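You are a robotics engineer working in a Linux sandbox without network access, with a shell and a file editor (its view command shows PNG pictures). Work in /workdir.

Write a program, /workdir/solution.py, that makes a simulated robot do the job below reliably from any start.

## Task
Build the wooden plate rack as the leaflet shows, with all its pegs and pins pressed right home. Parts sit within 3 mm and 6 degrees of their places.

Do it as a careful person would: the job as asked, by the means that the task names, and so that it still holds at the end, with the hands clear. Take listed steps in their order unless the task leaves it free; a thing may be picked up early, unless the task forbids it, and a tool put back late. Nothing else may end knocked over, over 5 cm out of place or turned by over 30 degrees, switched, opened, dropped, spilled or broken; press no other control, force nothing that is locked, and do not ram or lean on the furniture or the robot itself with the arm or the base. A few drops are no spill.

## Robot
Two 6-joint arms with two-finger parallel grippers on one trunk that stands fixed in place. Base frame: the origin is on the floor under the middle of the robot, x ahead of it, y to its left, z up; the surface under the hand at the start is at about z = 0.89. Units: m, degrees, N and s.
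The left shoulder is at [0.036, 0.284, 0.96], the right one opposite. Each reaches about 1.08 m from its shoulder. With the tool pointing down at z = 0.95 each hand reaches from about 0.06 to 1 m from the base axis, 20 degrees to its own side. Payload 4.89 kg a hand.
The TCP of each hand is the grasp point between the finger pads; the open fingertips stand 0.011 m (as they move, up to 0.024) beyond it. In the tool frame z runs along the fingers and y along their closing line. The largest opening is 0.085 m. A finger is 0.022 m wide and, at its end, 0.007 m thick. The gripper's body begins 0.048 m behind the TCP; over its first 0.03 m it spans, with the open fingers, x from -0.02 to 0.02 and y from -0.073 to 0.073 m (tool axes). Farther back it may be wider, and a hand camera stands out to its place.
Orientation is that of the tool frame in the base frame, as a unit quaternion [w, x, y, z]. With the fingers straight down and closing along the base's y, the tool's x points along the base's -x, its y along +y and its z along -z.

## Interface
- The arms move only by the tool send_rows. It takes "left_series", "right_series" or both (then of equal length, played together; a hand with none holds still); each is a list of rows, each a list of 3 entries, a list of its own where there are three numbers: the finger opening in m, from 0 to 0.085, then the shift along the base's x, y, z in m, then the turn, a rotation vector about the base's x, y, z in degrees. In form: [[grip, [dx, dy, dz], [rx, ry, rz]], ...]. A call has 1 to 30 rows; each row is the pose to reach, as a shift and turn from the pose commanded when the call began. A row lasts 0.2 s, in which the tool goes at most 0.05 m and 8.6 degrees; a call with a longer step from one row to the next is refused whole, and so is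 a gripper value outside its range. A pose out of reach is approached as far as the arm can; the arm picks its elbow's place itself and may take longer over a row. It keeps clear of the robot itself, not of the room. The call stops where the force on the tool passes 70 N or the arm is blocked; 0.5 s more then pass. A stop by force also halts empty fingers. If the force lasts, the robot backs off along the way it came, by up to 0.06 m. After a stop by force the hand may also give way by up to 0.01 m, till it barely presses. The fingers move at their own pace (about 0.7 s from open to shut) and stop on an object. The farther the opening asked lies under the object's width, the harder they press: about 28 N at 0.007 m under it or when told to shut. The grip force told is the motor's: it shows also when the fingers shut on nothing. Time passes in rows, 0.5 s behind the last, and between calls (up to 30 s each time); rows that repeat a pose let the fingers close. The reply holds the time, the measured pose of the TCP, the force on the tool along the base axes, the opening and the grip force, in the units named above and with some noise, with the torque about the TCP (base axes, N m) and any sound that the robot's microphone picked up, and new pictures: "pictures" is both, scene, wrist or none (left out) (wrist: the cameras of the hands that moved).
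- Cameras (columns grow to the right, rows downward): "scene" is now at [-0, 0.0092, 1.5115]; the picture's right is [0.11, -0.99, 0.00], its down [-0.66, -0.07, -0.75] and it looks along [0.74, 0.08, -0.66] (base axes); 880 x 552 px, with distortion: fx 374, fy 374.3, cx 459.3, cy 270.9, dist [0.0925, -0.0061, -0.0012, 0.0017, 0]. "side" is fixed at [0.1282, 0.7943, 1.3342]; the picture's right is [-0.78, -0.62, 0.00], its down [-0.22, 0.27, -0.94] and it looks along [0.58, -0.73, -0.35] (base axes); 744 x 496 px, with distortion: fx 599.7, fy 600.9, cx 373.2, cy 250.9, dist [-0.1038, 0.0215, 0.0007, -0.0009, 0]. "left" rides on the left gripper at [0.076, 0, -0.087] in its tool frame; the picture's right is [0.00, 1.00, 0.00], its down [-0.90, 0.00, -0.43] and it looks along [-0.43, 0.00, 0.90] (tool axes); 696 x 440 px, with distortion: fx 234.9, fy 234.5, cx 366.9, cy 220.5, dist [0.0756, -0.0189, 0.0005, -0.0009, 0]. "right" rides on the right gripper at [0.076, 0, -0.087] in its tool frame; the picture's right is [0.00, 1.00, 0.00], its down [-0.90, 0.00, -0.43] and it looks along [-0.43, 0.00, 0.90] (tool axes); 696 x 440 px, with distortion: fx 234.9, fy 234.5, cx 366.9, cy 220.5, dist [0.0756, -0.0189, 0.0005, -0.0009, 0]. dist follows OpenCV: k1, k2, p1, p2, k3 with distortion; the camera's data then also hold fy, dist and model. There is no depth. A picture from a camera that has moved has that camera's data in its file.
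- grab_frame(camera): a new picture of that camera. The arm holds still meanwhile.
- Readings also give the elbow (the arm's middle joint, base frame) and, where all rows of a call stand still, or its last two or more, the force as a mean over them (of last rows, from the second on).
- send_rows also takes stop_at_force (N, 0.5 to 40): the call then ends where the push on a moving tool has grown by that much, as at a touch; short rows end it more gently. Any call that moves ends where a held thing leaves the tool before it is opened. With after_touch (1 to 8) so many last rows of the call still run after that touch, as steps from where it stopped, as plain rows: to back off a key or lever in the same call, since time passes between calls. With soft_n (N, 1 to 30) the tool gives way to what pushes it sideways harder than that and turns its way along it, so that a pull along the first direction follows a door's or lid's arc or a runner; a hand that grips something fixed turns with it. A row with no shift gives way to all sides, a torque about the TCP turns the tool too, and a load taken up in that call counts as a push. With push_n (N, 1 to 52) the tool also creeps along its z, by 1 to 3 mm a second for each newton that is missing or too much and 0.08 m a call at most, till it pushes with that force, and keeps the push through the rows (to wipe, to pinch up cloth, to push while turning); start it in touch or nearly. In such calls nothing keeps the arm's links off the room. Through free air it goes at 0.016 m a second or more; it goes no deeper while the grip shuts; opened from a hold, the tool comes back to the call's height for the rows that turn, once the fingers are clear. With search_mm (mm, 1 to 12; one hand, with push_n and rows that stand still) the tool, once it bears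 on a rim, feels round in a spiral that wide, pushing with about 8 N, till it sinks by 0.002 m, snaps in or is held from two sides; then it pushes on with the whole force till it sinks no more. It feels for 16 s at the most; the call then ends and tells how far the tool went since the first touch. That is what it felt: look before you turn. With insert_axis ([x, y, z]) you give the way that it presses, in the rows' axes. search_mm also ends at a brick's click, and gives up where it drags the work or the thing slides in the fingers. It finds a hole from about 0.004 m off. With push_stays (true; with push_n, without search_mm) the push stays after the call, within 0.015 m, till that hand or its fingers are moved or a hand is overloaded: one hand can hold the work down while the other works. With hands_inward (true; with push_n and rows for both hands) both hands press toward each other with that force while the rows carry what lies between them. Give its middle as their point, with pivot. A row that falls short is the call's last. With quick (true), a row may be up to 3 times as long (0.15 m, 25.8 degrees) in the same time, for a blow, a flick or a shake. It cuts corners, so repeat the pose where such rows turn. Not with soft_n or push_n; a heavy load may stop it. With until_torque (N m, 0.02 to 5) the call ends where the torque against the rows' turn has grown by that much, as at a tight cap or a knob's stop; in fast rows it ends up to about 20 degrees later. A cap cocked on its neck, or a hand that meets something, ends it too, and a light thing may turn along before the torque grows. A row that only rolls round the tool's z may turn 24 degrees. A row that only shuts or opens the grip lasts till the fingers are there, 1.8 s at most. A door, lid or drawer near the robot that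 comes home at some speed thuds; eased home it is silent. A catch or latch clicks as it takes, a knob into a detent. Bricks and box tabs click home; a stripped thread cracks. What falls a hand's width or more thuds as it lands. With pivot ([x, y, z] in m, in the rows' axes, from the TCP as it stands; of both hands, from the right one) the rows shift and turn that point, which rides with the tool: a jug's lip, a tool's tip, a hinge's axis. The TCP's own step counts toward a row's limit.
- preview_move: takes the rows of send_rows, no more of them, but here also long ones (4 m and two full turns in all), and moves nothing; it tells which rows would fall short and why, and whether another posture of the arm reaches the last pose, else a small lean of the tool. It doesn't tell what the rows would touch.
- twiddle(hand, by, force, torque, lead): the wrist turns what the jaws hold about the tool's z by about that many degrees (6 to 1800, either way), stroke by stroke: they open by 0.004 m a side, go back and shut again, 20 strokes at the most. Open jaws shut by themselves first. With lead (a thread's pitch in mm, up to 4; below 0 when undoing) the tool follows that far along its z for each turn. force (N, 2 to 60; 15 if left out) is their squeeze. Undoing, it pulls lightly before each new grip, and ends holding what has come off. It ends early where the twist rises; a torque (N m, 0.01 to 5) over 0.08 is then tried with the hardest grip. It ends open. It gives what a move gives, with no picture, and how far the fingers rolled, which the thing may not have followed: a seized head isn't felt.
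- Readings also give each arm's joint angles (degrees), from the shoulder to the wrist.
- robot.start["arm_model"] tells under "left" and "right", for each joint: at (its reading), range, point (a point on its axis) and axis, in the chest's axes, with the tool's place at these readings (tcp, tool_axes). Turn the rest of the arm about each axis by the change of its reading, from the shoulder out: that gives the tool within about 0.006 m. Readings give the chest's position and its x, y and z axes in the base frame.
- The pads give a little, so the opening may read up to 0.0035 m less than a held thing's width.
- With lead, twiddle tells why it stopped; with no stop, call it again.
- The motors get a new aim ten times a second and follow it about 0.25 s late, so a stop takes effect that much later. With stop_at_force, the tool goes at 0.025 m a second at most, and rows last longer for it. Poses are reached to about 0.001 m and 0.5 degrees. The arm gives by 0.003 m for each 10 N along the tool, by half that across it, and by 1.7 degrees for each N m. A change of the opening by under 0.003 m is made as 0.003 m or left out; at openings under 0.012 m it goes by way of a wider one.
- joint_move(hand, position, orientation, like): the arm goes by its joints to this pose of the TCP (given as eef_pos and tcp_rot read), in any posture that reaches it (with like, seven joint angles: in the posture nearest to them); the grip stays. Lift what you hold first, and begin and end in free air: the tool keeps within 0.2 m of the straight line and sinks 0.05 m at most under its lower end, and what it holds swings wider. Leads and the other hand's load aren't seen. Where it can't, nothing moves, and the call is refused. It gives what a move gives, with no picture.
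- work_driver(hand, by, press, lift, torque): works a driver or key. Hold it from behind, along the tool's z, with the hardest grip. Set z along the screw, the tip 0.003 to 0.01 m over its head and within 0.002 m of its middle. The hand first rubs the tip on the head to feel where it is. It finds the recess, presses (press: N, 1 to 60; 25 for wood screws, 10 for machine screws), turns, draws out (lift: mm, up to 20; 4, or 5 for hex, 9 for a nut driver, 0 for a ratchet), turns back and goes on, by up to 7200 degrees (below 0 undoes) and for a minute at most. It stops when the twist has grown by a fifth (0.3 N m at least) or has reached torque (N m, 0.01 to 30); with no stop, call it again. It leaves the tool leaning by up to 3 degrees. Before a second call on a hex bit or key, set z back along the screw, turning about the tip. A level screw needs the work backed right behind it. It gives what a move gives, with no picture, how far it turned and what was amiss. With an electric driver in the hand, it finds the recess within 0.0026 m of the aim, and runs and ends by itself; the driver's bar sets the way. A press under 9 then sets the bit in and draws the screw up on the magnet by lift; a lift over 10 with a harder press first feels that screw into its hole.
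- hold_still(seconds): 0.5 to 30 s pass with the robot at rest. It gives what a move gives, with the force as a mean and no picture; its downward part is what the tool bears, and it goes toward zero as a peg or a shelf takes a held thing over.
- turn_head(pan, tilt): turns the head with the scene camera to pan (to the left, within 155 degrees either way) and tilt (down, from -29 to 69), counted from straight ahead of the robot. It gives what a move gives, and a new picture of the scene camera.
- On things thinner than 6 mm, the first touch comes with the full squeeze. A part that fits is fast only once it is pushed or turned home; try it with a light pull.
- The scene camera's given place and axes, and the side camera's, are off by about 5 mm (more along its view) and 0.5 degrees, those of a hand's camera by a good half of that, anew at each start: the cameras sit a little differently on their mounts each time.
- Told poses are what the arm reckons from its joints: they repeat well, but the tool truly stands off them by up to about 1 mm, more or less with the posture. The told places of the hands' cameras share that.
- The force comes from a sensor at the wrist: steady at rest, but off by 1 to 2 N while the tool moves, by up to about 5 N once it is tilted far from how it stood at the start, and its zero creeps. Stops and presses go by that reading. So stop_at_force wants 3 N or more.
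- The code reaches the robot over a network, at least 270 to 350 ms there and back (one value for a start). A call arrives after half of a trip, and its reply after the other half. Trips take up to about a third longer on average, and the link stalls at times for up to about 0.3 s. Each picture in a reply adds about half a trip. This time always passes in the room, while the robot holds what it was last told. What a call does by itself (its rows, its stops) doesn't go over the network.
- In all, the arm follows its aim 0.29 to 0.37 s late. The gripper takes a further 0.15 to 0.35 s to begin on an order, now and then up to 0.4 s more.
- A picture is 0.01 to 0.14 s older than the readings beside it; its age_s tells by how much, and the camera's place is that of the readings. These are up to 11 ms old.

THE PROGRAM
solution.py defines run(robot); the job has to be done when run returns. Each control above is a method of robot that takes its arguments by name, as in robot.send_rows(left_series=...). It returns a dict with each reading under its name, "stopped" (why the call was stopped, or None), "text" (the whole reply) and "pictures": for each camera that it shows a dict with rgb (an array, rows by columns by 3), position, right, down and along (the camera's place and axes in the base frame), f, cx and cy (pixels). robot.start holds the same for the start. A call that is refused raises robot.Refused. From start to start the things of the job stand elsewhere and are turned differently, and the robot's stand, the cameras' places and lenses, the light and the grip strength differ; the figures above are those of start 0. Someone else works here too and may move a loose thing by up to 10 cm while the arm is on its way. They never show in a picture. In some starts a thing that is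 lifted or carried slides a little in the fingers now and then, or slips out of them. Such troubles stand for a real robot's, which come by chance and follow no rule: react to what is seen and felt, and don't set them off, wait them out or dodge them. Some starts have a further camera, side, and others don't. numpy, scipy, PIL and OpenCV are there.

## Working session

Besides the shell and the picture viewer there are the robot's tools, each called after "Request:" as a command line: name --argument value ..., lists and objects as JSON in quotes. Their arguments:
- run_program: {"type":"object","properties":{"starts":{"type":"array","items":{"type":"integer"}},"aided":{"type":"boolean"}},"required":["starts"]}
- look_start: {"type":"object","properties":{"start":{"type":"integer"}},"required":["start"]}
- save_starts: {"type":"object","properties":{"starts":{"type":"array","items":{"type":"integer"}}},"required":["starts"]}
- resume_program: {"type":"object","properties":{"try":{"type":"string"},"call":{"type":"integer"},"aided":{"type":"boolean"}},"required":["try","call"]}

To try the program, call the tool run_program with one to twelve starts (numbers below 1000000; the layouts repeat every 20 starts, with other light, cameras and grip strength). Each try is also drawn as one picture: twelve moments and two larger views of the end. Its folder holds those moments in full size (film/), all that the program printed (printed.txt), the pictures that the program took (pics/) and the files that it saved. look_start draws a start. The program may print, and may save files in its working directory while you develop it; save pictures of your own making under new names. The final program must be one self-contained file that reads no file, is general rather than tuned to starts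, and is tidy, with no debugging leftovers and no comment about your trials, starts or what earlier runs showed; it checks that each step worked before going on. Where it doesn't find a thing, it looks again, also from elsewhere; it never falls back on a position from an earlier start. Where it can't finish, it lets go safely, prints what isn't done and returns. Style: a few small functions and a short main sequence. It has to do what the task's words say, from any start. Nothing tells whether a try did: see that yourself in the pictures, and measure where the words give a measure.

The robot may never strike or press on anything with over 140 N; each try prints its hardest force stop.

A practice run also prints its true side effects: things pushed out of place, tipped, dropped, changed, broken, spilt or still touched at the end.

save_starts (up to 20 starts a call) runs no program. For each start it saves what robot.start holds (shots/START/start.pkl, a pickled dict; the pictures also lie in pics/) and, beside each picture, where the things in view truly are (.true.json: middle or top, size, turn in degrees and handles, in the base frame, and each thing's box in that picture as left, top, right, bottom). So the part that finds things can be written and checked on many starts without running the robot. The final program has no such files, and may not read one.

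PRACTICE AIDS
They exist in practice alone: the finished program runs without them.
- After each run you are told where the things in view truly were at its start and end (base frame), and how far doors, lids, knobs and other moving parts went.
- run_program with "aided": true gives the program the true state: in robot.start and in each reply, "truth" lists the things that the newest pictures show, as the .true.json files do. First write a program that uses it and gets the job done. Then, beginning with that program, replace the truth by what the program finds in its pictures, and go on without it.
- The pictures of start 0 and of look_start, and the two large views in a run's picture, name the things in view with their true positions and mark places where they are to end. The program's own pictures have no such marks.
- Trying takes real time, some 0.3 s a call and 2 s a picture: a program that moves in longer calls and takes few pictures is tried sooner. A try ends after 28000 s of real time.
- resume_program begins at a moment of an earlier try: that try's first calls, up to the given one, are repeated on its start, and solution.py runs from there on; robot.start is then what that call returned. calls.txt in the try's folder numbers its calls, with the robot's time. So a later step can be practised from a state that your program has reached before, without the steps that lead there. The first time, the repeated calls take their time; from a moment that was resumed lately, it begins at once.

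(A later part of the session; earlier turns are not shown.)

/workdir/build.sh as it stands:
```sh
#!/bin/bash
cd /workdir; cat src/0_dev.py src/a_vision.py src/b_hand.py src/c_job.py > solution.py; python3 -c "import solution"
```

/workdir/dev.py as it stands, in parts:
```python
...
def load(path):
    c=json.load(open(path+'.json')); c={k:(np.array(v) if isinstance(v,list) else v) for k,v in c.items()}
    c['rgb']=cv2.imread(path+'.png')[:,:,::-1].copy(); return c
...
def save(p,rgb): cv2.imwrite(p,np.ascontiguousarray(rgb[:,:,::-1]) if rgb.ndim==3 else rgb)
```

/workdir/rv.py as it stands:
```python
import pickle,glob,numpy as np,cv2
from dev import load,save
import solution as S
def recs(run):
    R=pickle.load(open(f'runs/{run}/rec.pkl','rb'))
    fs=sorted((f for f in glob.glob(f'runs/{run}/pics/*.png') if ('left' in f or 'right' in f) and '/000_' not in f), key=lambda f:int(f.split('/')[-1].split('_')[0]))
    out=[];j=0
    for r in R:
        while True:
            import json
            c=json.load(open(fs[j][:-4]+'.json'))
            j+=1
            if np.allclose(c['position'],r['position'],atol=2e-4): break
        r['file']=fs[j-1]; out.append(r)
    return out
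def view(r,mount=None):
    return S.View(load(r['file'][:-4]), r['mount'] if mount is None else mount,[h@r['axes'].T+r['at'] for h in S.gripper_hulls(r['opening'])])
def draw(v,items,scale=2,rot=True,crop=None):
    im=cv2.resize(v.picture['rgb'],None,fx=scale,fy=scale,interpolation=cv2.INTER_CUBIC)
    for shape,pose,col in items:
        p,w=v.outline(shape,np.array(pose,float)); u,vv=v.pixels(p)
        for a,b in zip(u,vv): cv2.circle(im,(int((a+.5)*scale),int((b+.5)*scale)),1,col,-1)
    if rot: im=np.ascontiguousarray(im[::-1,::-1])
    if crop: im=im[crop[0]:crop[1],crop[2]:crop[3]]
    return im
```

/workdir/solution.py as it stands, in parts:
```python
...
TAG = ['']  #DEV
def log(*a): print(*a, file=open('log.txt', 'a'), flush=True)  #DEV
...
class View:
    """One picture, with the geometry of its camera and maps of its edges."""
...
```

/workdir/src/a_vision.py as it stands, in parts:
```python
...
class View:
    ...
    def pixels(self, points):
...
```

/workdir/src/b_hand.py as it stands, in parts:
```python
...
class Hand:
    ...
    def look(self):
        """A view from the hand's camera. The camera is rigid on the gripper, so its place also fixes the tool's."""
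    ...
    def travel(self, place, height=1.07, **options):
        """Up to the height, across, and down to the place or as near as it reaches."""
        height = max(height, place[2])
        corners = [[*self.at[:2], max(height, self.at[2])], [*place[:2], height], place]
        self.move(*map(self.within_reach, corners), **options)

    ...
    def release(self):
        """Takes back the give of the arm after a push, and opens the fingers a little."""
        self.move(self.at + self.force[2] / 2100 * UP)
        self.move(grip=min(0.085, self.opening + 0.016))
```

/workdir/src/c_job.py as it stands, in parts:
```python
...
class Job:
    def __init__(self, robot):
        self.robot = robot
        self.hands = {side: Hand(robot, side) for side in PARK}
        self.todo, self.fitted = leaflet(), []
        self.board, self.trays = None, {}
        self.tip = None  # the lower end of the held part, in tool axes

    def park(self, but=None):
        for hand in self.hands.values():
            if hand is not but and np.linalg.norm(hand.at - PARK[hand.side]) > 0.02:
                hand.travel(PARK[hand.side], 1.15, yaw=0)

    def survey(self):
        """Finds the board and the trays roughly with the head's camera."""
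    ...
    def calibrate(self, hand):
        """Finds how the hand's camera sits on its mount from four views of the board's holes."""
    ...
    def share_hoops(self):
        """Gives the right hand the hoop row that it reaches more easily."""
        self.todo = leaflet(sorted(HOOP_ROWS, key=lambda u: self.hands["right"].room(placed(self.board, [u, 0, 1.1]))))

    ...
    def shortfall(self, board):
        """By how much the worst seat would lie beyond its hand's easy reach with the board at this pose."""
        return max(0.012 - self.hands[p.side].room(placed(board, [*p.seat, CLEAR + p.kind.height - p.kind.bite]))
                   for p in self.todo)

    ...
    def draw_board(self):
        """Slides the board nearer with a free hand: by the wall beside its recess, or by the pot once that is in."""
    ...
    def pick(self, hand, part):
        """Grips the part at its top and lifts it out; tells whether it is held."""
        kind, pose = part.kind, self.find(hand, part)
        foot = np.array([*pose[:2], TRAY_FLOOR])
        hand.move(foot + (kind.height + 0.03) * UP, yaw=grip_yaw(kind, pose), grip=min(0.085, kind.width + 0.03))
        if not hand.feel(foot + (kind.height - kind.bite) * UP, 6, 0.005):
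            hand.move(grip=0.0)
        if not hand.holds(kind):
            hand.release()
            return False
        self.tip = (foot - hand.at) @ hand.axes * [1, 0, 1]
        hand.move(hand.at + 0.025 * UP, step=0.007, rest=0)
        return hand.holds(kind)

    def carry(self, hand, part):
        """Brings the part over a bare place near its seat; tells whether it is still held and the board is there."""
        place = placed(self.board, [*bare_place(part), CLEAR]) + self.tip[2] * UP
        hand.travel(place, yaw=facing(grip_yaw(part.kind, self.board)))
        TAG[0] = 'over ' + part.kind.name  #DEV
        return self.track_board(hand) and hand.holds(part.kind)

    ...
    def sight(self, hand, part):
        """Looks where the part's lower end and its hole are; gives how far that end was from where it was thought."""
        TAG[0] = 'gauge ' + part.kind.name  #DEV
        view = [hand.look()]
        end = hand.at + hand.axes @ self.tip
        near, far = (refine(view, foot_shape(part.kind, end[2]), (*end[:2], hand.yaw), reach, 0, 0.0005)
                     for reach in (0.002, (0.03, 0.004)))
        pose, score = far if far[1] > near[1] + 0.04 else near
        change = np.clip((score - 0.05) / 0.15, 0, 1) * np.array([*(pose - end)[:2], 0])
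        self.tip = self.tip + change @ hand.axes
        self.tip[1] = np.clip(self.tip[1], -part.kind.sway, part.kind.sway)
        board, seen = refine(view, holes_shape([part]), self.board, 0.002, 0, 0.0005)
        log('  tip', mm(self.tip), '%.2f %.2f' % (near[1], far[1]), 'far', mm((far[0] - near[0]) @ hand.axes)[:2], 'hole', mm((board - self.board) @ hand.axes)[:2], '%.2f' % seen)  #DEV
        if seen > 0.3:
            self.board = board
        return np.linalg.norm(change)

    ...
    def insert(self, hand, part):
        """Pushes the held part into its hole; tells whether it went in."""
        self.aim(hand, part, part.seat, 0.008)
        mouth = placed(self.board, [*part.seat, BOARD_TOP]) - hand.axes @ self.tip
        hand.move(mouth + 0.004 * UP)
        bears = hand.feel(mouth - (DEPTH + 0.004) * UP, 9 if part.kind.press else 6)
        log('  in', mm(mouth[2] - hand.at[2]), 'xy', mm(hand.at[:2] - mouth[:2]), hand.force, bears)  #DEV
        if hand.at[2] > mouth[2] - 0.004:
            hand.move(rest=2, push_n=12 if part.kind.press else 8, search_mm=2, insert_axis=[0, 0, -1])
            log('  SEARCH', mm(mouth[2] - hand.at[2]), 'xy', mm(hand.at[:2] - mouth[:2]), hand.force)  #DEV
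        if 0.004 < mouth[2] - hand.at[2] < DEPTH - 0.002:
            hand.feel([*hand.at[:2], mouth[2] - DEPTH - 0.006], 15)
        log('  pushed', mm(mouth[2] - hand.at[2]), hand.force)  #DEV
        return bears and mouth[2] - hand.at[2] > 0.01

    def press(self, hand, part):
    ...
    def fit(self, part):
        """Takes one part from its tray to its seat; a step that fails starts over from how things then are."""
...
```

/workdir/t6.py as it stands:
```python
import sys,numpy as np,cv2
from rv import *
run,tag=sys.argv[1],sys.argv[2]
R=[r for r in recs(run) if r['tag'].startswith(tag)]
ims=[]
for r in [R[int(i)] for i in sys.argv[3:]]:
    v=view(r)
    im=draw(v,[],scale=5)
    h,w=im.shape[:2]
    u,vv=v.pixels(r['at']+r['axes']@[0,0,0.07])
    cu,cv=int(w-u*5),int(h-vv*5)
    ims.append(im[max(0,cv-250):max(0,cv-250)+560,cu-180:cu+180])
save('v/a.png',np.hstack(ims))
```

View /workdir/runs/013_start51/film.png

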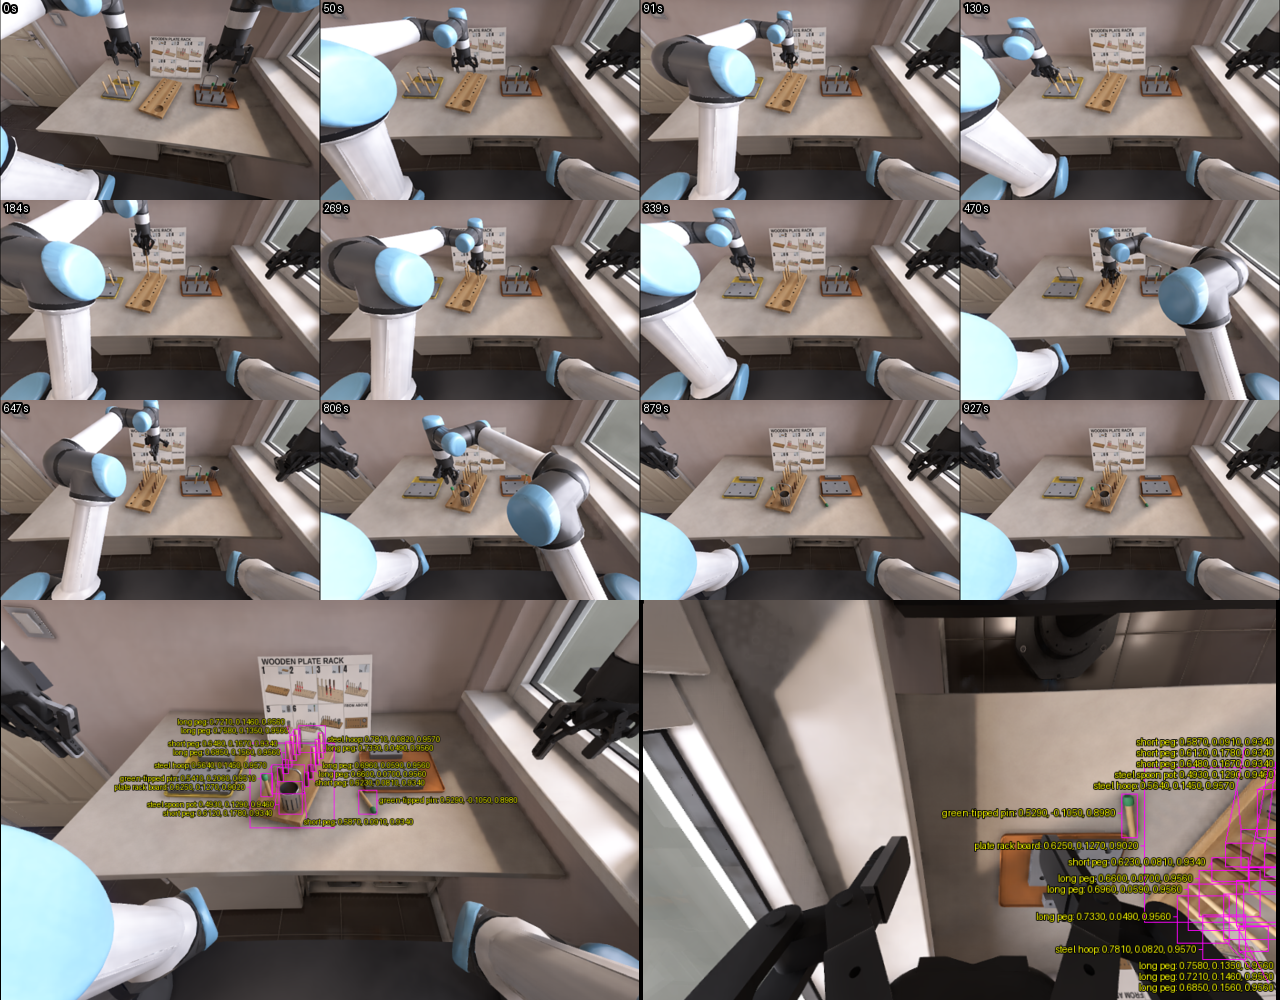

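```bash
cd /workdir && grep -A40 -m1 "^hoop" runs/013_start50/log.txt | grep -vE "note|pushed" | sed -n '1,5p;19,34p' | cut -c1-130; for s in 51 52; do echo == $s; grep -E -B3 -A2 "touch True -?[3-9]" runs/013_start$s/log.txt | cut -c1-120; done; grep -B7 -A1 -m1 RETRY runs/013_start5[14]/log.txt -h | cut -c1-120; python3 t6.py 013_start50 "gauge hoop" 0 1 2 -1
```

```text
hoop tray [-0.7, -0.0] -0.1 0.58 part [0, 0] 0.35 slack [0.5, 1.1, 0.0]
  board [-1.2, 1.6] -0.41 0.43 0.47 
  tip [-1.5, 0.1, 110.7] 0.15 0.15 far [0.0, 0.0] hole [-0.5, -0.3] 0.51
  touch True 3.7 [-0.3, -0.3, 0.1]
  tip [-1.3, 0.3, 107.0] 0.12 0.12 far [-16.9, -2.2] hole [0.0, -0.3] 0.37
  touch True 2.2 [-0.8, -1.0, 0.8]
  tip [-31.6, -1.7, 112.2] 0.15 0.15 far [0.0, 0.0] hole [0.1, -0.1] 0.34
  in -0.2 xy [-0.2, 0.2] [-0.6, -0.3, 0.9] True
  SEARCH 3.2 xy [-0.3, 0.0] [-1.4, -1.3, 7.3]
  RETRY
  board [0.3, 0.1] 0.04 0.37 0.46 
  tip [-33.2, -1.7, 111.8] 0.13 0.16 far [-1.4, -0.3] hole [0.2, 0.6] 0.34
  touch True 3.3 [-0.4, -0.7, 0.6]
  tip [-34.2, -2.0, 108.1] 0.16 0.16 far [0.1, -0.0] hole [-0.3, -0.1] 0.35
  in -0.6 xy [-0.7, -0.6] [-0.4, 0.0, 0.4] True
  SEARCH 4.2 xy [-0.0, -1.2] [-1.2, -1.0, 8.7]
  RETRY
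  board [0.3, -0.1] -0.04 0.38 0.45 
  tip [-38.2, -1.5, 106.9] 0.13 0.18 far [-1.9, -0.7] hole [0.2, 0.3] 0.35
  tip [-38.2, -1.7, 106.8] 0.10 0.10 far [0.0, 0.0] hole [-0.0, -0.1] 0.34
  touch True 6.4 [-0.8, -0.7, 0.7]
== 51
hoop tray [-0.1, -0.1] -0.1 0.56 part [0, 0] 0.34 slack [0.8, -0.4, 0.0]
  board [1.4, 0.4] -0.85 0.44 0.47 
  tip [-0.8, -0.2, 111.0] 0.20 0.20 far [0.0, 0.0] hole [0.1, 0.1] 0.53
  touch True 5.6 [0.2, -0.1, 1.1]
  tip [0.2, 0.1, 105.4] 0.18 0.18 far [0.0, 0.0] hole [0.1, -0.0] 0.45
  in 16.3 xy [-0.1, 0.1] [0.2, -0.7, 1.2] True
== 52
hoop tray [0.1, -0.6] -0.1 0.55 part [0, 0] 0.38 slack [-0.7, 0.6, 0.0]
  board [-1.8, 0.4] 0.33 0.40 0.47 
  tip [-1.0, 0.4, 110.2] 0.17 0.17 far [0.0, 0.0] hole [0.4, 0.4] 0.35
  touch True 3.5 [0.7, 0.0, 0.6]
  tip [-0.9, 0.2, 106.7] 0.17 0.17 far [0.0, 0.0] hole [-0.9, -0.1] 0.34
  in 16.4 xy [0.5, 0.3] [0.1, -0.6, 0.8] True
--
spoon pot tray [-1.1, 1.1] 0.0 0.44 part [0, 0] 0.54 slack [0.9, 0.2, 0.0]
  board [-0.9, -0.0] -0.04 0.18 0.33 
  tip [-0.3, -0.4, 75.0] 0.24 0.24 far [0.0, 0.0] hole [0.5, 0.2] 0.58
  touch True -3.3 [-0.9, 0.6, 1.1]
  tip [-1.4, -0.6, 78.3] 0.21 0.21 far [0.0, 0.0] hole [-0.3, 0.1] 0.59
  in 16.0 xy [0.0, -0.1] [-0.4, -0.8, 0.9] True
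  touch True -0.0 [-0.7, 0.1, 0.8]
  tip [-0.5, 0.1, 75.2] 0.21 0.21 far [0.0, 0.0] hole [-0.1, 0.1] 0.52
  in 16.0 xy [0.2, -0.2] [-0.9, 0.8, -0.3] True
  pushed 16.0 [-0.9, 0.8, -0.3]
  press 0.8 0.8 [-0.3, 0.0, 0.7]
green-tipped pin tray [0.7, 0.1] -0.1 0.55 part [0, 0] 0.43 slack [-1.2, -1.0, 0.0]
  board [-2.3, -1.5] -1.01 0.20 0.33 MOVED
  RETRY
  board [1.6, 1.5] 0.88 0.21 0.33 
--
  tip [0.5, 0.5, 110.6] 0.19 0.19 far [0.0, 0.0] hole [0.2, -0.1] 0.48
  touch True -0.3 [-0.5, 0.8, 1.8]
  tip [0.4, 0.3, 110.9] 0.18 0.18 far [0.0, 0.0] hole [-0.1, -0.1] 0.49
  in 16.5 xy [0.0, 0.5] [0.6, 0.5, 1.3] True
  pushed 16.5 [0.6, 0.5, 1.3]
  press -0.4 -0.4 [-0.2, -0.1, 2.0]
spoon pot tray [1.1, 1.9] 0.2 0.39 part [0, 0] 0.46 slack [-1.9, 0.4, 0.0]
  RETRY
spoon pot tray [3.7, 29.3] -0.1 0.38 part [0, 0] 0.46 slack [-1.8, 0.0, 0.0]
```

View /workdir/v/a.png

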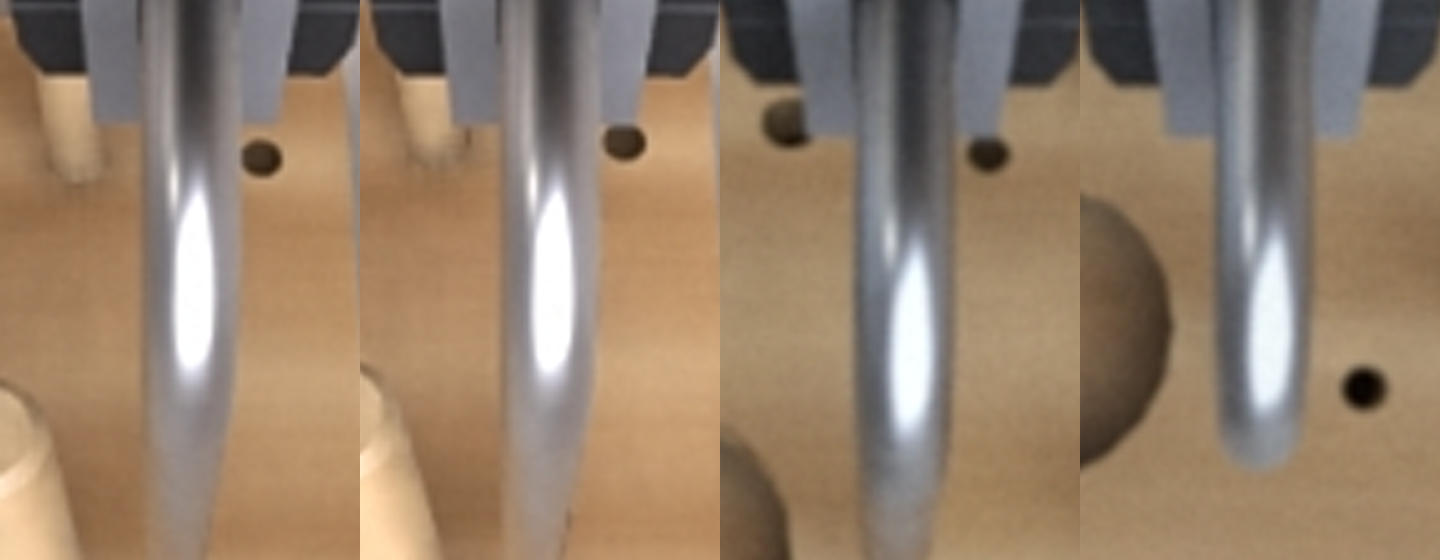

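```bash
cd /workdir && cat > t10.py <<'E'
import sys,numpy as np,cv2
from rv import *
ims=[]
for run in ['013_start50','013_start51','013_start52','013_start53']:
    R=[r for r in recs(run) if 'hoop' in r['tag'] and not r['tag'].startswith('pick')][:3]
    for r in R:
        v=view(r); im=draw(v,[],scale=2); h,w=im.shape[:2]
        u,vv=v.pixels(r['at']+r['axes']@[0,0,0.0]); cu,cv=int(w-u*2),int(h-vv*2)
        c=im[max(0,cv-170):max(0,cv-170)+500,cu-60:cu+60].copy(); cv2.putText(c,run[-2:]+r['tag'][:1]+' %.1f'%(r['opening']*1e3),(3,490),0,0.6,(255,0,0),2); ims.append(c)
save('v/a.png',np.hstack(ims))
E
python3 t10.py
```

```text
(no output)
```

View /workdir/v/a.png

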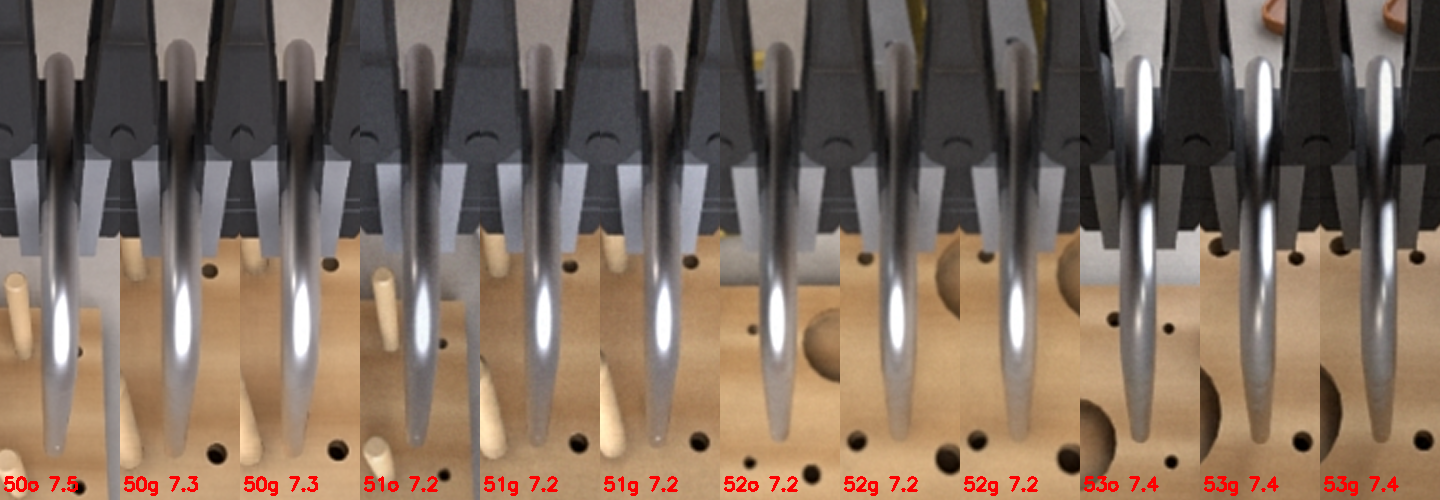

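```bash
cd /workdir && python3 - <<'E'
def sub(path, a, b):
    s=open(path).read(); assert s.count(a)==1,(path,a,s.count(a)); open(path,'w').write(s.replace(a,b))
A,B,C='src/a_vision.py','src/b_hand.py','src/c_job.py'
sub(C,'''        self.tip = None  # the lower end of the held part, in tool axes
''','''        self.tip = None      # the lower end of the held part, in tool axes
        self.missed = False  # whether that end has missed its hole
''')
sub(C,'''for reach in (0.002, (0.03, 0.004)))
        pose, score = far if far[1] > near[1] + 0.04 else near
''','''for reach in (0.002, (0.03 if self.missed else 0.007, 0.004)))
        pose, score = far if far[1] > near[1] + 0.06 else near
''')
sub(C,'''        if hand.at[2] > mouth[2] - 0.004:
''','''        if (-0.004 if self.missed else 0.0007) < mouth[2] - hand.at[2] < 0.004:
''')
sub(C,'''        return bears and mouth[2] - hand.at[2] > 0.01
''','''        self.missed = not bears or mouth[2] - hand.at[2] < 0.01
        return not self.missed
''')
sub(C,'''        self.tip = (foot - hand.at) @ hand.axes * [1, 0, 1]
''','''        self.tip, self.missed = (foot - hand.at) @ hand.axes * [1, 0, 1], False
''')
E
cat > src/x_drop.py <<'E'


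class Dropper:
    def __init__(self, robot): self.r, self.at, self.start = robot, None, robot.start
    def __getattr__(self, k): return getattr(self.r, k)
    def send_rows(self, **kw):
        for k in ('left_series', 'right_series'):
            if self.at is not None and k in kw and len(kw[k]) > 8:
                for row in kw[k][int(self.at * len(kw[k])):]: row[0] = self.wide
                self.at = None
        return self.r.send_rows(**kw)


def run(robot):
    robot = Dropper(robot)
    rng = np.random.default_rng(int(abs(robot.start['left_eef_pos'][0]) * 1e4))
    job = Job(robot)
    job.survey(); job.calibrate(job.hands["right"]); job.calibrate(job.hands["left"]); job.share_hoops()
    drops = []
    plan = set(rng.choice(6, 2, replace=False)) | set(6 + rng.choice(4, 2, replace=False)) | {10 + rng.integers(2), 12, 13 + rng.integers(2)}
    for i in range(15):
        part = job.todo[0]; hand = job.hands[part.side]
        try:
            if i not in plan:
                job.fit(part); continue
            while job.shortfall(job.board) > 0.004: job.draw_board()
            job.park(but=hand)
            job.pick(hand, part)
            share = robot.at = rng.uniform(0, 0.9); robot.wide = part.kind.width + 0.012
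            job.carry(hand, part)
        except Trouble as t:
            log('TROUBLE', t); hand.release(); job.todo.pop(0); continue
        job.park()
        r = robot.turn_head(pan=0, tilt=47)
        drops.append(dict(i=i, name=part.kind.name, share=share, scene=r['pictures']['scene'], truth=r.get('truth'), board=job.board, trays=dict(job.trays), todo=[tuple(p[1:]) + (p.kind.name,) for p in job.todo], fitted=[tuple(p[1:]) + (p.kind.name,) for p in job.fitted]))
        _pk.dump(drops, open('drops.pkl', 'wb'))
        job.todo.pop(0)
    for hand in job.hands.values():
        job.park(but=hand); TAG[0] = 'sweep'
        s = 1 if hand.side == 'left' else -1
        for x, y in ((0.42, 0.35), (0.62, 0.35), (0.62, 0.1), (0.42, 0.1)):
            hand.travel([x, y * s + 0.03, 1.14], 1.14, yaw=0, grip=0.085); hand.look()
    job.park()
E
./build.sh; cp solution.py keep_v6.py; cat src/x_drop.py >> solution.py
```

```text
(no output)
```

Request:
run_program --starts '[1,3,9,15]' --aided true

```text
start 1: the program ran to its end; ended at 698 s after 334 calls; force stops 0; side effects: none; picture: runs/014_start1/film.png
truly, at the start (base frame, m): plate rack board middle [0.505, 0.096, 0.902], turned -16.0 degrees; steel hoop middle [0.63, 0.409, 0.952], turned -11.0 degrees; steel hoop middle [0.66, -0.195, 0.951], turned 0.0 degrees; steel spoon pot middle [0.648, -0.33, 0.941], turned -90.0 degrees; long peg middle [0.494, 0.504, 0.951], turned -101.0 degrees; long peg middle [0.481, 0.439, 0.951], turned -101.0 degrees; long peg middle [0.468, 0.374, 0.951], turned -101.0 degrees; long peg middle [0.57, 0.489, 0.951], turned -101.0 degrees; long peg middle [0.557, 0.424, 0.951], turned -101.0 degrees; long peg middle [0.544, 0.359, 0.951],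 turned -101.0 degrees; short peg middle [0.508, -0.134, 0.929], turned -90.0 degrees; short peg middle [0.508, -0.2, 0.929], turned -90.0 degrees; short peg middle [0.508, -0.266, 0.929], turned -90.0 degrees; short peg middle [0.585, -0.134, 0.929], turned -90.0 degrees; green-tipped pin middle [0.585, -0.2, 0.946], turned -90.0 degrees; green-tipped pin middle [0.585, -0.266, 0.946], turned -90.0 degrees
truly, at the end (base frame, m): plate rack board middle [0.505, 0.096, 0.902], turned -16.0 degrees; steel hoop middle [0.654, 0.388, 0.911], turned 144.0 degrees; steel hoop middle [0.349, 0.141, 0.957], turned -16.0 degrees; steel spoon pot middle [0.646, -0.325, 0.941], turned -90.0 degrees; long peg middle [0.372, 0.087, 0.956], turned -107.0 degrees; long peg middle [0.406, 0.256, 0.909], turned 0.0 degrees; long peg middle [0.408, 0.077, 0.956], turned -106.0 degrees; long peg middle [0.534, 0.408, 0.914], turned -25.0 degrees; long peg middle [0.445, 0.066, 0.956], turned -106.0 degrees; long peg middle [0.47, 0.153, 0.956], turned -106.0 degrees; short peg middle [0.481, 0.055, 0.934], turned -106.0 degrees; short peg middle [0.512, -0.203, 0.929], turned -100.0 degrees; short peg middle [0.508, -0.266, 0.929], turned -101.0 degrees; short peg middle [0.543, 0.131, 0.934], turned -107.0 degrees; green-tipped pin middle [0.589, 0.017, 0.951], turned -106.0 degrees; green-tipped pin middle [0.597, -0.029, 0.915], turned 175.0 degrees

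start 3: the program ran to its end; ended at 722 s after 354 calls; force stops 0; side effects: none; picture: runs/014_start3/film.png
truly, at the start (base frame, m): plate rack board middle [0.592, -0.051, 0.902], turned -173.0 degrees; steel hoop middle [0.732, 0.36, 0.952], turned 9.0 degrees; steel hoop middle [0.76, -0.295, 0.951], turned 0.0 degrees; steel spoon pot middle [0.748, -0.43, 0.941], turned -90.0 degrees; long peg middle [0.572, 0.402, 0.951], turned -81.0 degrees; long peg middle [0.582, 0.337, 0.951], turned -81.0 degrees; long peg middle [0.592, 0.272, 0.951], turned -81.0 degrees; long peg middle [0.648, 0.414, 0.951], turned -81.0 degrees; long peg middle [0.658, 0.349, 0.951], turned -81.0 degrees; long peg middle [0.668, 0.283, 0.951], turned -81.0 degrees; short peg middle [0.608, -0.234, 0.929], turned -90.0 degrees; short peg middle [0.608, -0.3, 0.929], turned -90.0 degrees; short peg middle [0.608, -0.366, 0.929], turned -90.0 degrees; short peg middle [0.685, -0.234, 0.929], turned -90.0 degrees; green-tipped pin middle [0.685, -0.3, 0.946], turned -90.0 degrees; green-tipped pin middle [0.685, -0.366, 0.946], turned -90.0 degrees
truly, at the end (base frame, m): plate rack board middle [0.561, -0.031, 0.902], turned -178.0 degrees; steel hoop middle [0.72, -0.027, 0.957], turned -178.0 degrees; steel hoop middle [0.776, 0.024, 0.906], turned 13.0 degrees; steel spoon pot middle [0.499, -0.099, 0.962], turned -90.0 degrees; long peg middle [0.685, 0.018, 0.956], turned -88.0 degrees; long peg middle [0.687, -0.072, 0.956], turned -88.0 degrees; long peg middle [0.661, -0.039, 0.921], turned -174.0 degrees; long peg middle [0.598, 0.295, 0.914], turned -42.0 degrees; long peg middle [0.608, 0.016, 0.956], turned -89.0 degrees; long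 peg middle [0.611, -0.074, 0.956], turned -89.0 degrees; short peg middle [0.57, 0.014, 0.934], turned -89.0 degrees; short peg middle [0.573, -0.076, 0.934], turned -88.0 degrees; short peg middle [0.549, -0.083, 0.95], turned -88.0 degrees; short peg middle [0.685, -0.234, 0.929], turned -92.0 degrees; green-tipped pin middle [0.443, 0.004, 0.923], turned -147.0 degrees; green-tipped pin middle [0.406, 0.017, 0.951], turned -88.0 degrees

start 9: the program ran to its end; ended at 917 s after 405 calls; force stops 0; side effects: pr long3 on the floor; picture: runs/014_start9/film.png
truly, at the start (base frame, m): plate rack board middle [0.541, 0.02, 0.902], turned -45.0 degrees; steel hoop middle [0.645, 0.344, 0.952], turned 2.0 degrees; steel hoop middle [0.66, -0.295, 0.951], turned 0.0 degrees; steel spoon pot middle [0.648, -0.43, 0.941], turned -90.0 degrees; long peg middle [0.491, 0.406, 0.951], turned -88.0 degrees; long peg middle [0.493, 0.34, 0.951], turned -88.0 degrees; long peg middle [0.495, 0.274, 0.951], turned -88.0 degrees; long peg middle [0.568, 0.408, 0.951], turned -88.0 degrees; long peg middle [0.57, 0.342, 0.951], turned -88.0 degrees; long peg middle [0.572, 0.276, 0.951], turned -88.0 degrees; short peg middle [0.508, -0.234, 0.929], turned -90.0 degrees; short peg middle [0.508, -0.3, 0.929], turned -90.0 degrees; short peg middle [0.508, -0.366, 0.929], turned -90.0 degrees; short peg middle [0.585, -0.234, 0.929], turned -90.0 degrees; green-tipped pin middle [0.585, -0.3, 0.946], turned -90.0 degrees; green-tipped pin middle [0.585, -0.366, 0.946], turned -90.0 degrees
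truly, at the end (base frame, m): plate rack board middle [0.541, 0.02, 0.902], turned -45.0 degrees; steel hoop middle [0.426, 0.135, 0.957], turned -45.0 degrees; steel hoop middle [0.621, -0.291, 0.948], turned -35.0 degrees; steel spoon pot middle [0.616, -0.134, 0.962], turned -132.0 degrees; long peg middle [0.421, 0.078, 0.956], turned -135.0 degrees; long peg middle [0.46, 0.046, 0.921], turned -5.0 degrees; long peg middle [0.37, -0.082, 0.896], turned 44.0 degrees; long peg middle [0.693, 0.814, 0.006], turned -50.0 degrees; long peg middle [0.475, 0.023, 0.956], turned -135.0 degrees; long peg middle [0.538, 0.087, 0.956], turned -133.0 degrees; short peg middle [0.501, -0.004, 0.934], turned -136.0 degrees; short peg middle [0.504, -0.026, 0.921], turned -126.0 degrees; short peg middle [0.541, -0.085, 0.921], turned 171.0 degrees; short peg middle [0.592, 0.033, 0.934], turned -135.0 degrees; green-tipped pin middle [0.577, -0.294, 0.947], turned -101.0 degrees; green-tipped pin middle [0.585, -0.037, 0.923], turned -157.0 degrees

start 15: the program ran to its end; ended at 786 s after 362 calls; force stops 0; side effects: none; picture: runs/014_start15/film.png
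truly, at the start (base frame, m): plate rack board middle [0.604, 0.124, 0.902], turned -92.0 degrees; steel hoop middle [0.705, 0.441, 0.952], turned 1.0 degrees; steel hoop middle [0.71, -0.195, 0.951], turned 0.0 degrees; steel spoon pot middle [0.698, -0.33, 0.941], turned -90.0 degrees; long peg middle [0.552, 0.506, 0.951], turned -89.0 degrees; long peg middle [0.553, 0.44, 0.951], turned -89.0 degrees; long peg middle [0.553, 0.374, 0.951], turned -89.0 degrees; long peg middle [0.629, 0.506, 0.951], turned -89.0 degrees; long peg middle [0.63, 0.44, 0.951], turned -89.0 degrees; long peg middle [0.63, 0.374, 0.951], turned -89.0 degrees; short peg middle [0.558, -0.134, 0.929], turned -90.0 degrees; short peg middle [0.558, -0.2, 0.929], turned -90.0 degrees; short peg middle [0.558, -0.266, 0.929], turned -90.0 degrees; short peg middle [0.635, -0.134, 0.929], turned -90.0 degrees; green-tipped pin middle [0.635, -0.2, 0.946], turned -90.0 degrees; green-tipped pin middle [0.635, -0.266, 0.946], turned -90.0 degrees
truly, at the end (base frame, m): plate rack board middle [0.604, 0.124, 0.902], turned -92.0 degrees; steel hoop middle [0.609, 0.286, 0.957], turned -92.0 degrees; steel hoop middle [0.649, 0.077, 0.919], turned -37.0 degrees; steel spoon pot middle [0.708, -0.15, 0.943], turned -58.0 degrees; long peg middle [0.56, 0.506, 0.951], turned -78.0 degrees; long peg middle [0.653, 0.247, 0.956], turned -2.0 degrees; long peg middle [0.55, 0.259, 0.921], turned -2.0 degrees; long peg middle [0.651, 0.21, 0.956], turned -2.0 degrees; long peg middle [0.56, 0.174, 0.956], turned -2.0 degrees; long peg middle [0.65, 0.172, 0.956], turned -2.0 degrees; short peg middle [0.559, 0.136, 0.934], turned -2.0 degrees; short peg middle [0.558, -0.2, 0.929], turned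 -90.0 degrees; short peg middle [0.558, 0.098, 0.934], turned -2.0 degrees; short peg middle [0.631, -0.138, 0.929], turned -77.0 degrees; green-tipped pin middle [0.63, -0.206, 0.946], turned -81.0 degrees; green-tipped pin middle [0.603, -0.125, 0.96], turned -43.0 degrees
```

```bash
cd /workdir && ./build.sh && cat > t12.py <<'E'
import pickle,numpy as np,cv2,glob
from dev import save
import solution as S
ims=[]
for f in sorted(glob.glob('runs/014*/drops.pkl')):
    D=pickle.load(open(f,'rb')); d=D[-1]
    v=S.View(d['scene']); u,w=v.pixels(np.array([d['board'][0],0.02,0.92])); u,w=int(u),int(w)
    ims.append(cv2.resize(d['scene']['rgb'][w-85:w+95,u-260:u+260],None,fx=2,fy=2,interpolation=cv2.INTER_CUBIC))
    print(f[5:-10],[(x['name'][:5],round(x['share'],1)) for x in D])
    print('  ',[(t['name'][:7],np.round(t['centre'],3).tolist(),round(t['tilt'])) for t in d['truth'] if t.get('tilt',0)>3])
save('v/a.png',np.vstack(ims))
E
python3 t12.py
```

```text
014_start1 [('long ', 0.4), ('long ', 0.1), ('short', 0.1), ('short', 0.2), ('hoop', 0.2), ('spoon', 0.2), ('green', 0.6)]
   [('steel h', [0.654, 0.388, 0.911], 103), ('long pe', [0.406, 0.256, 0.909], 76), ('long pe', [0.534, 0.408, 0.914], 90), ('short p', [0.512, -0.203, 0.929], 10), ('green-t', [0.597, -0.029, 0.915], 67)]
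014_start15 [('long ', 0.1), ('long ', 0.3), ('short', 0.0), ('short', 0.1), ('hoop', 0.6), ('spoon', 0.5), ('green', 0.5)]
   [('steel h', [0.649, 0.077, 0.919], 90), ('steel s', [0.708, -0.15, 0.943], 90), ('long pe', [0.56, 0.506, 0.951], 9), ('long pe', [0.55, 0.259, 0.921], 90), ('short p', [0.631, -0.138, 0.929], 11), ('green-t', [0.63, -0.206, 0.946], 11)]
014_start3 [('long ', 0.7), ('long ', 0.2), ('short', 0.7), ('short', 0.1), ('hoop', 0.2), ('spoon', 0.7), ('green', 0.7)]
   [('steel h', [0.776, 0.024, 0.906], 90), ('long pe', [0.661, -0.039, 0.921], 90), ('long pe', [0.598, 0.295, 0.914], 90), ('green-t', [0.443, 0.004, 0.923], 88)]
014_start9 [('long ', 0.8), ('long ', 0.2), ('short', 0.6), ('short', 0.6), ('hoop', 0.2), ('spoon', 0.8)]
   [('steel h', [0.617, -0.295, 0.95], 39), ('long pe', [0.46, 0.046, 0.921], 90), ('long pe', [0.37, -0.082, 0.896], 90), ('long pe', [0.693, 0.814, 0.006], 90), ('short p', [0.504, -0.026, 0.921], 90), ('short p', [0.541, -0.085, 0.921], 90), ('green-t', [0.578, -0.299, 0.946], 9)]
```

View /workdir/v/a.png

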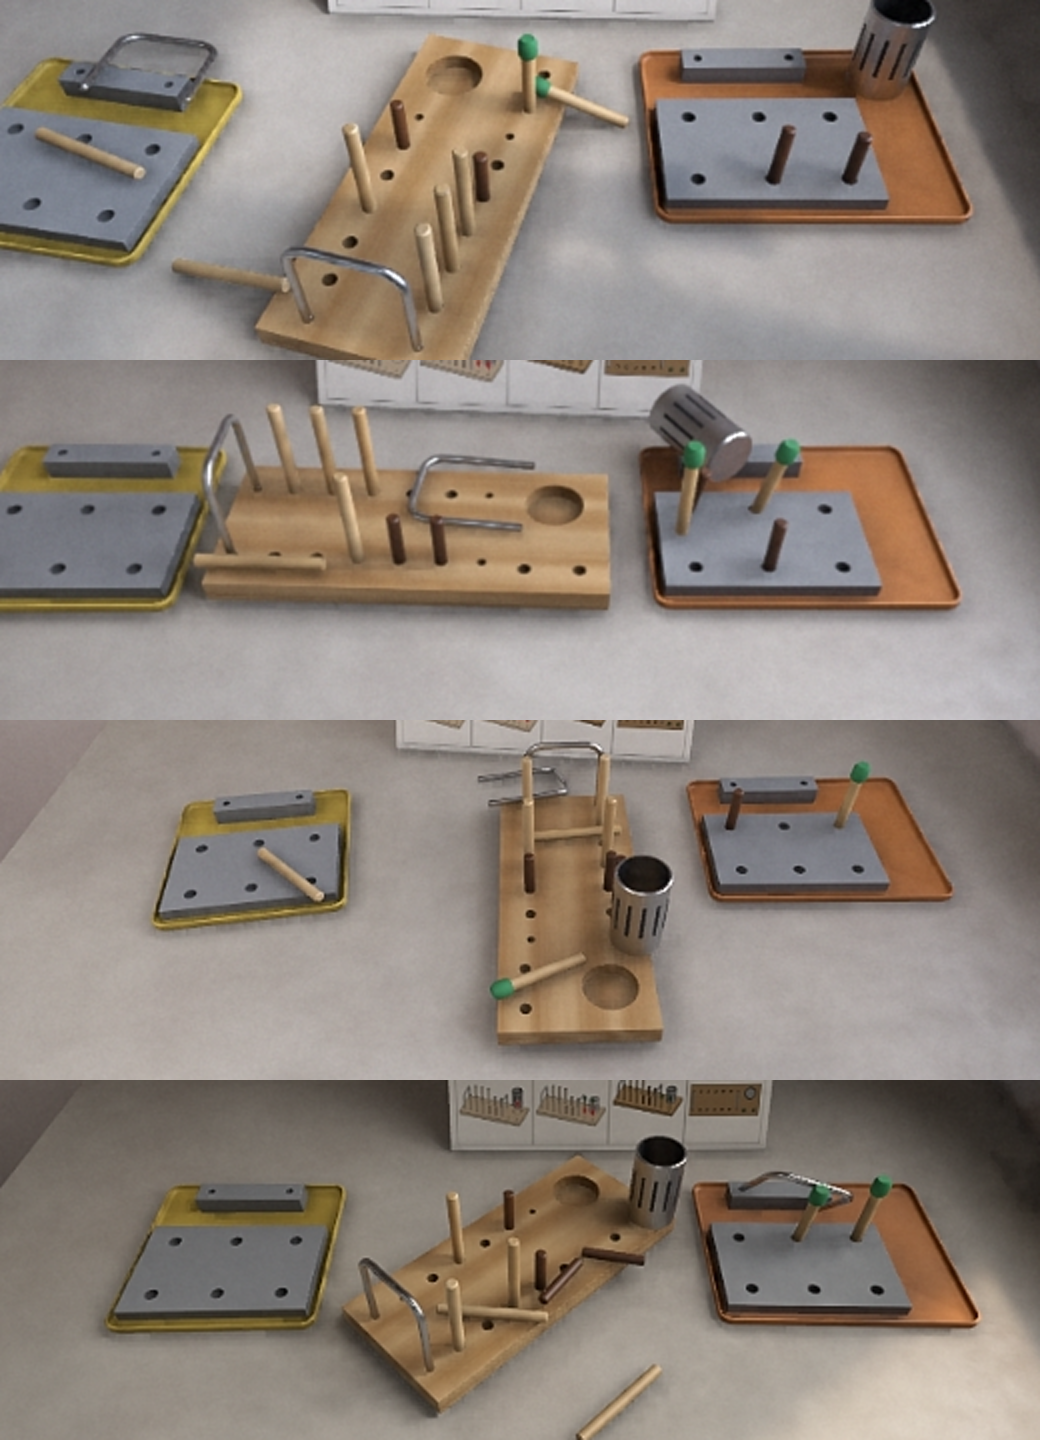

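```bash
cd /workdir && cat > t13.py <<'E'
import pickle,numpy as np,cv2,glob
from dev import save
ims=[]
for f,i in (('runs/014_start1/drops.pkl',3),('runs/014_start9/drops.pkl',5),('runs/014_start15/drops.pkl',5),('runs/014_start3/drops.pkl',2)):
    D=pickle.load(open(f,'rb'))
    a,b=(cv2.GaussianBlur(D[k]['scene']['rgb'].astype('f4'),(0,0),1) for k in (i-1,i))
    d=abs(a-b).max(2); print(np.percentile(d,[50,90,97]).round(1),(a.mean()/b.mean()).round(3))
    im=(D[i]['scene']['rgb']*0.6).astype('u1'); im[d>6]=(0,0,255); im[d>14]=(255,0,0); ims.append(im[60:460])
save('v/a.png',np.vstack([np.hstack(ims[:2]),np.hstack(ims[2:])]))
E
python3 t13.py
```

```text
[1.1 2.1 2.7] 1.0
[0.9 2.  3.7] 1.001
[1.1 2.4 5.4] 1.0
[1.1 2.4 8.7] 0.997
```

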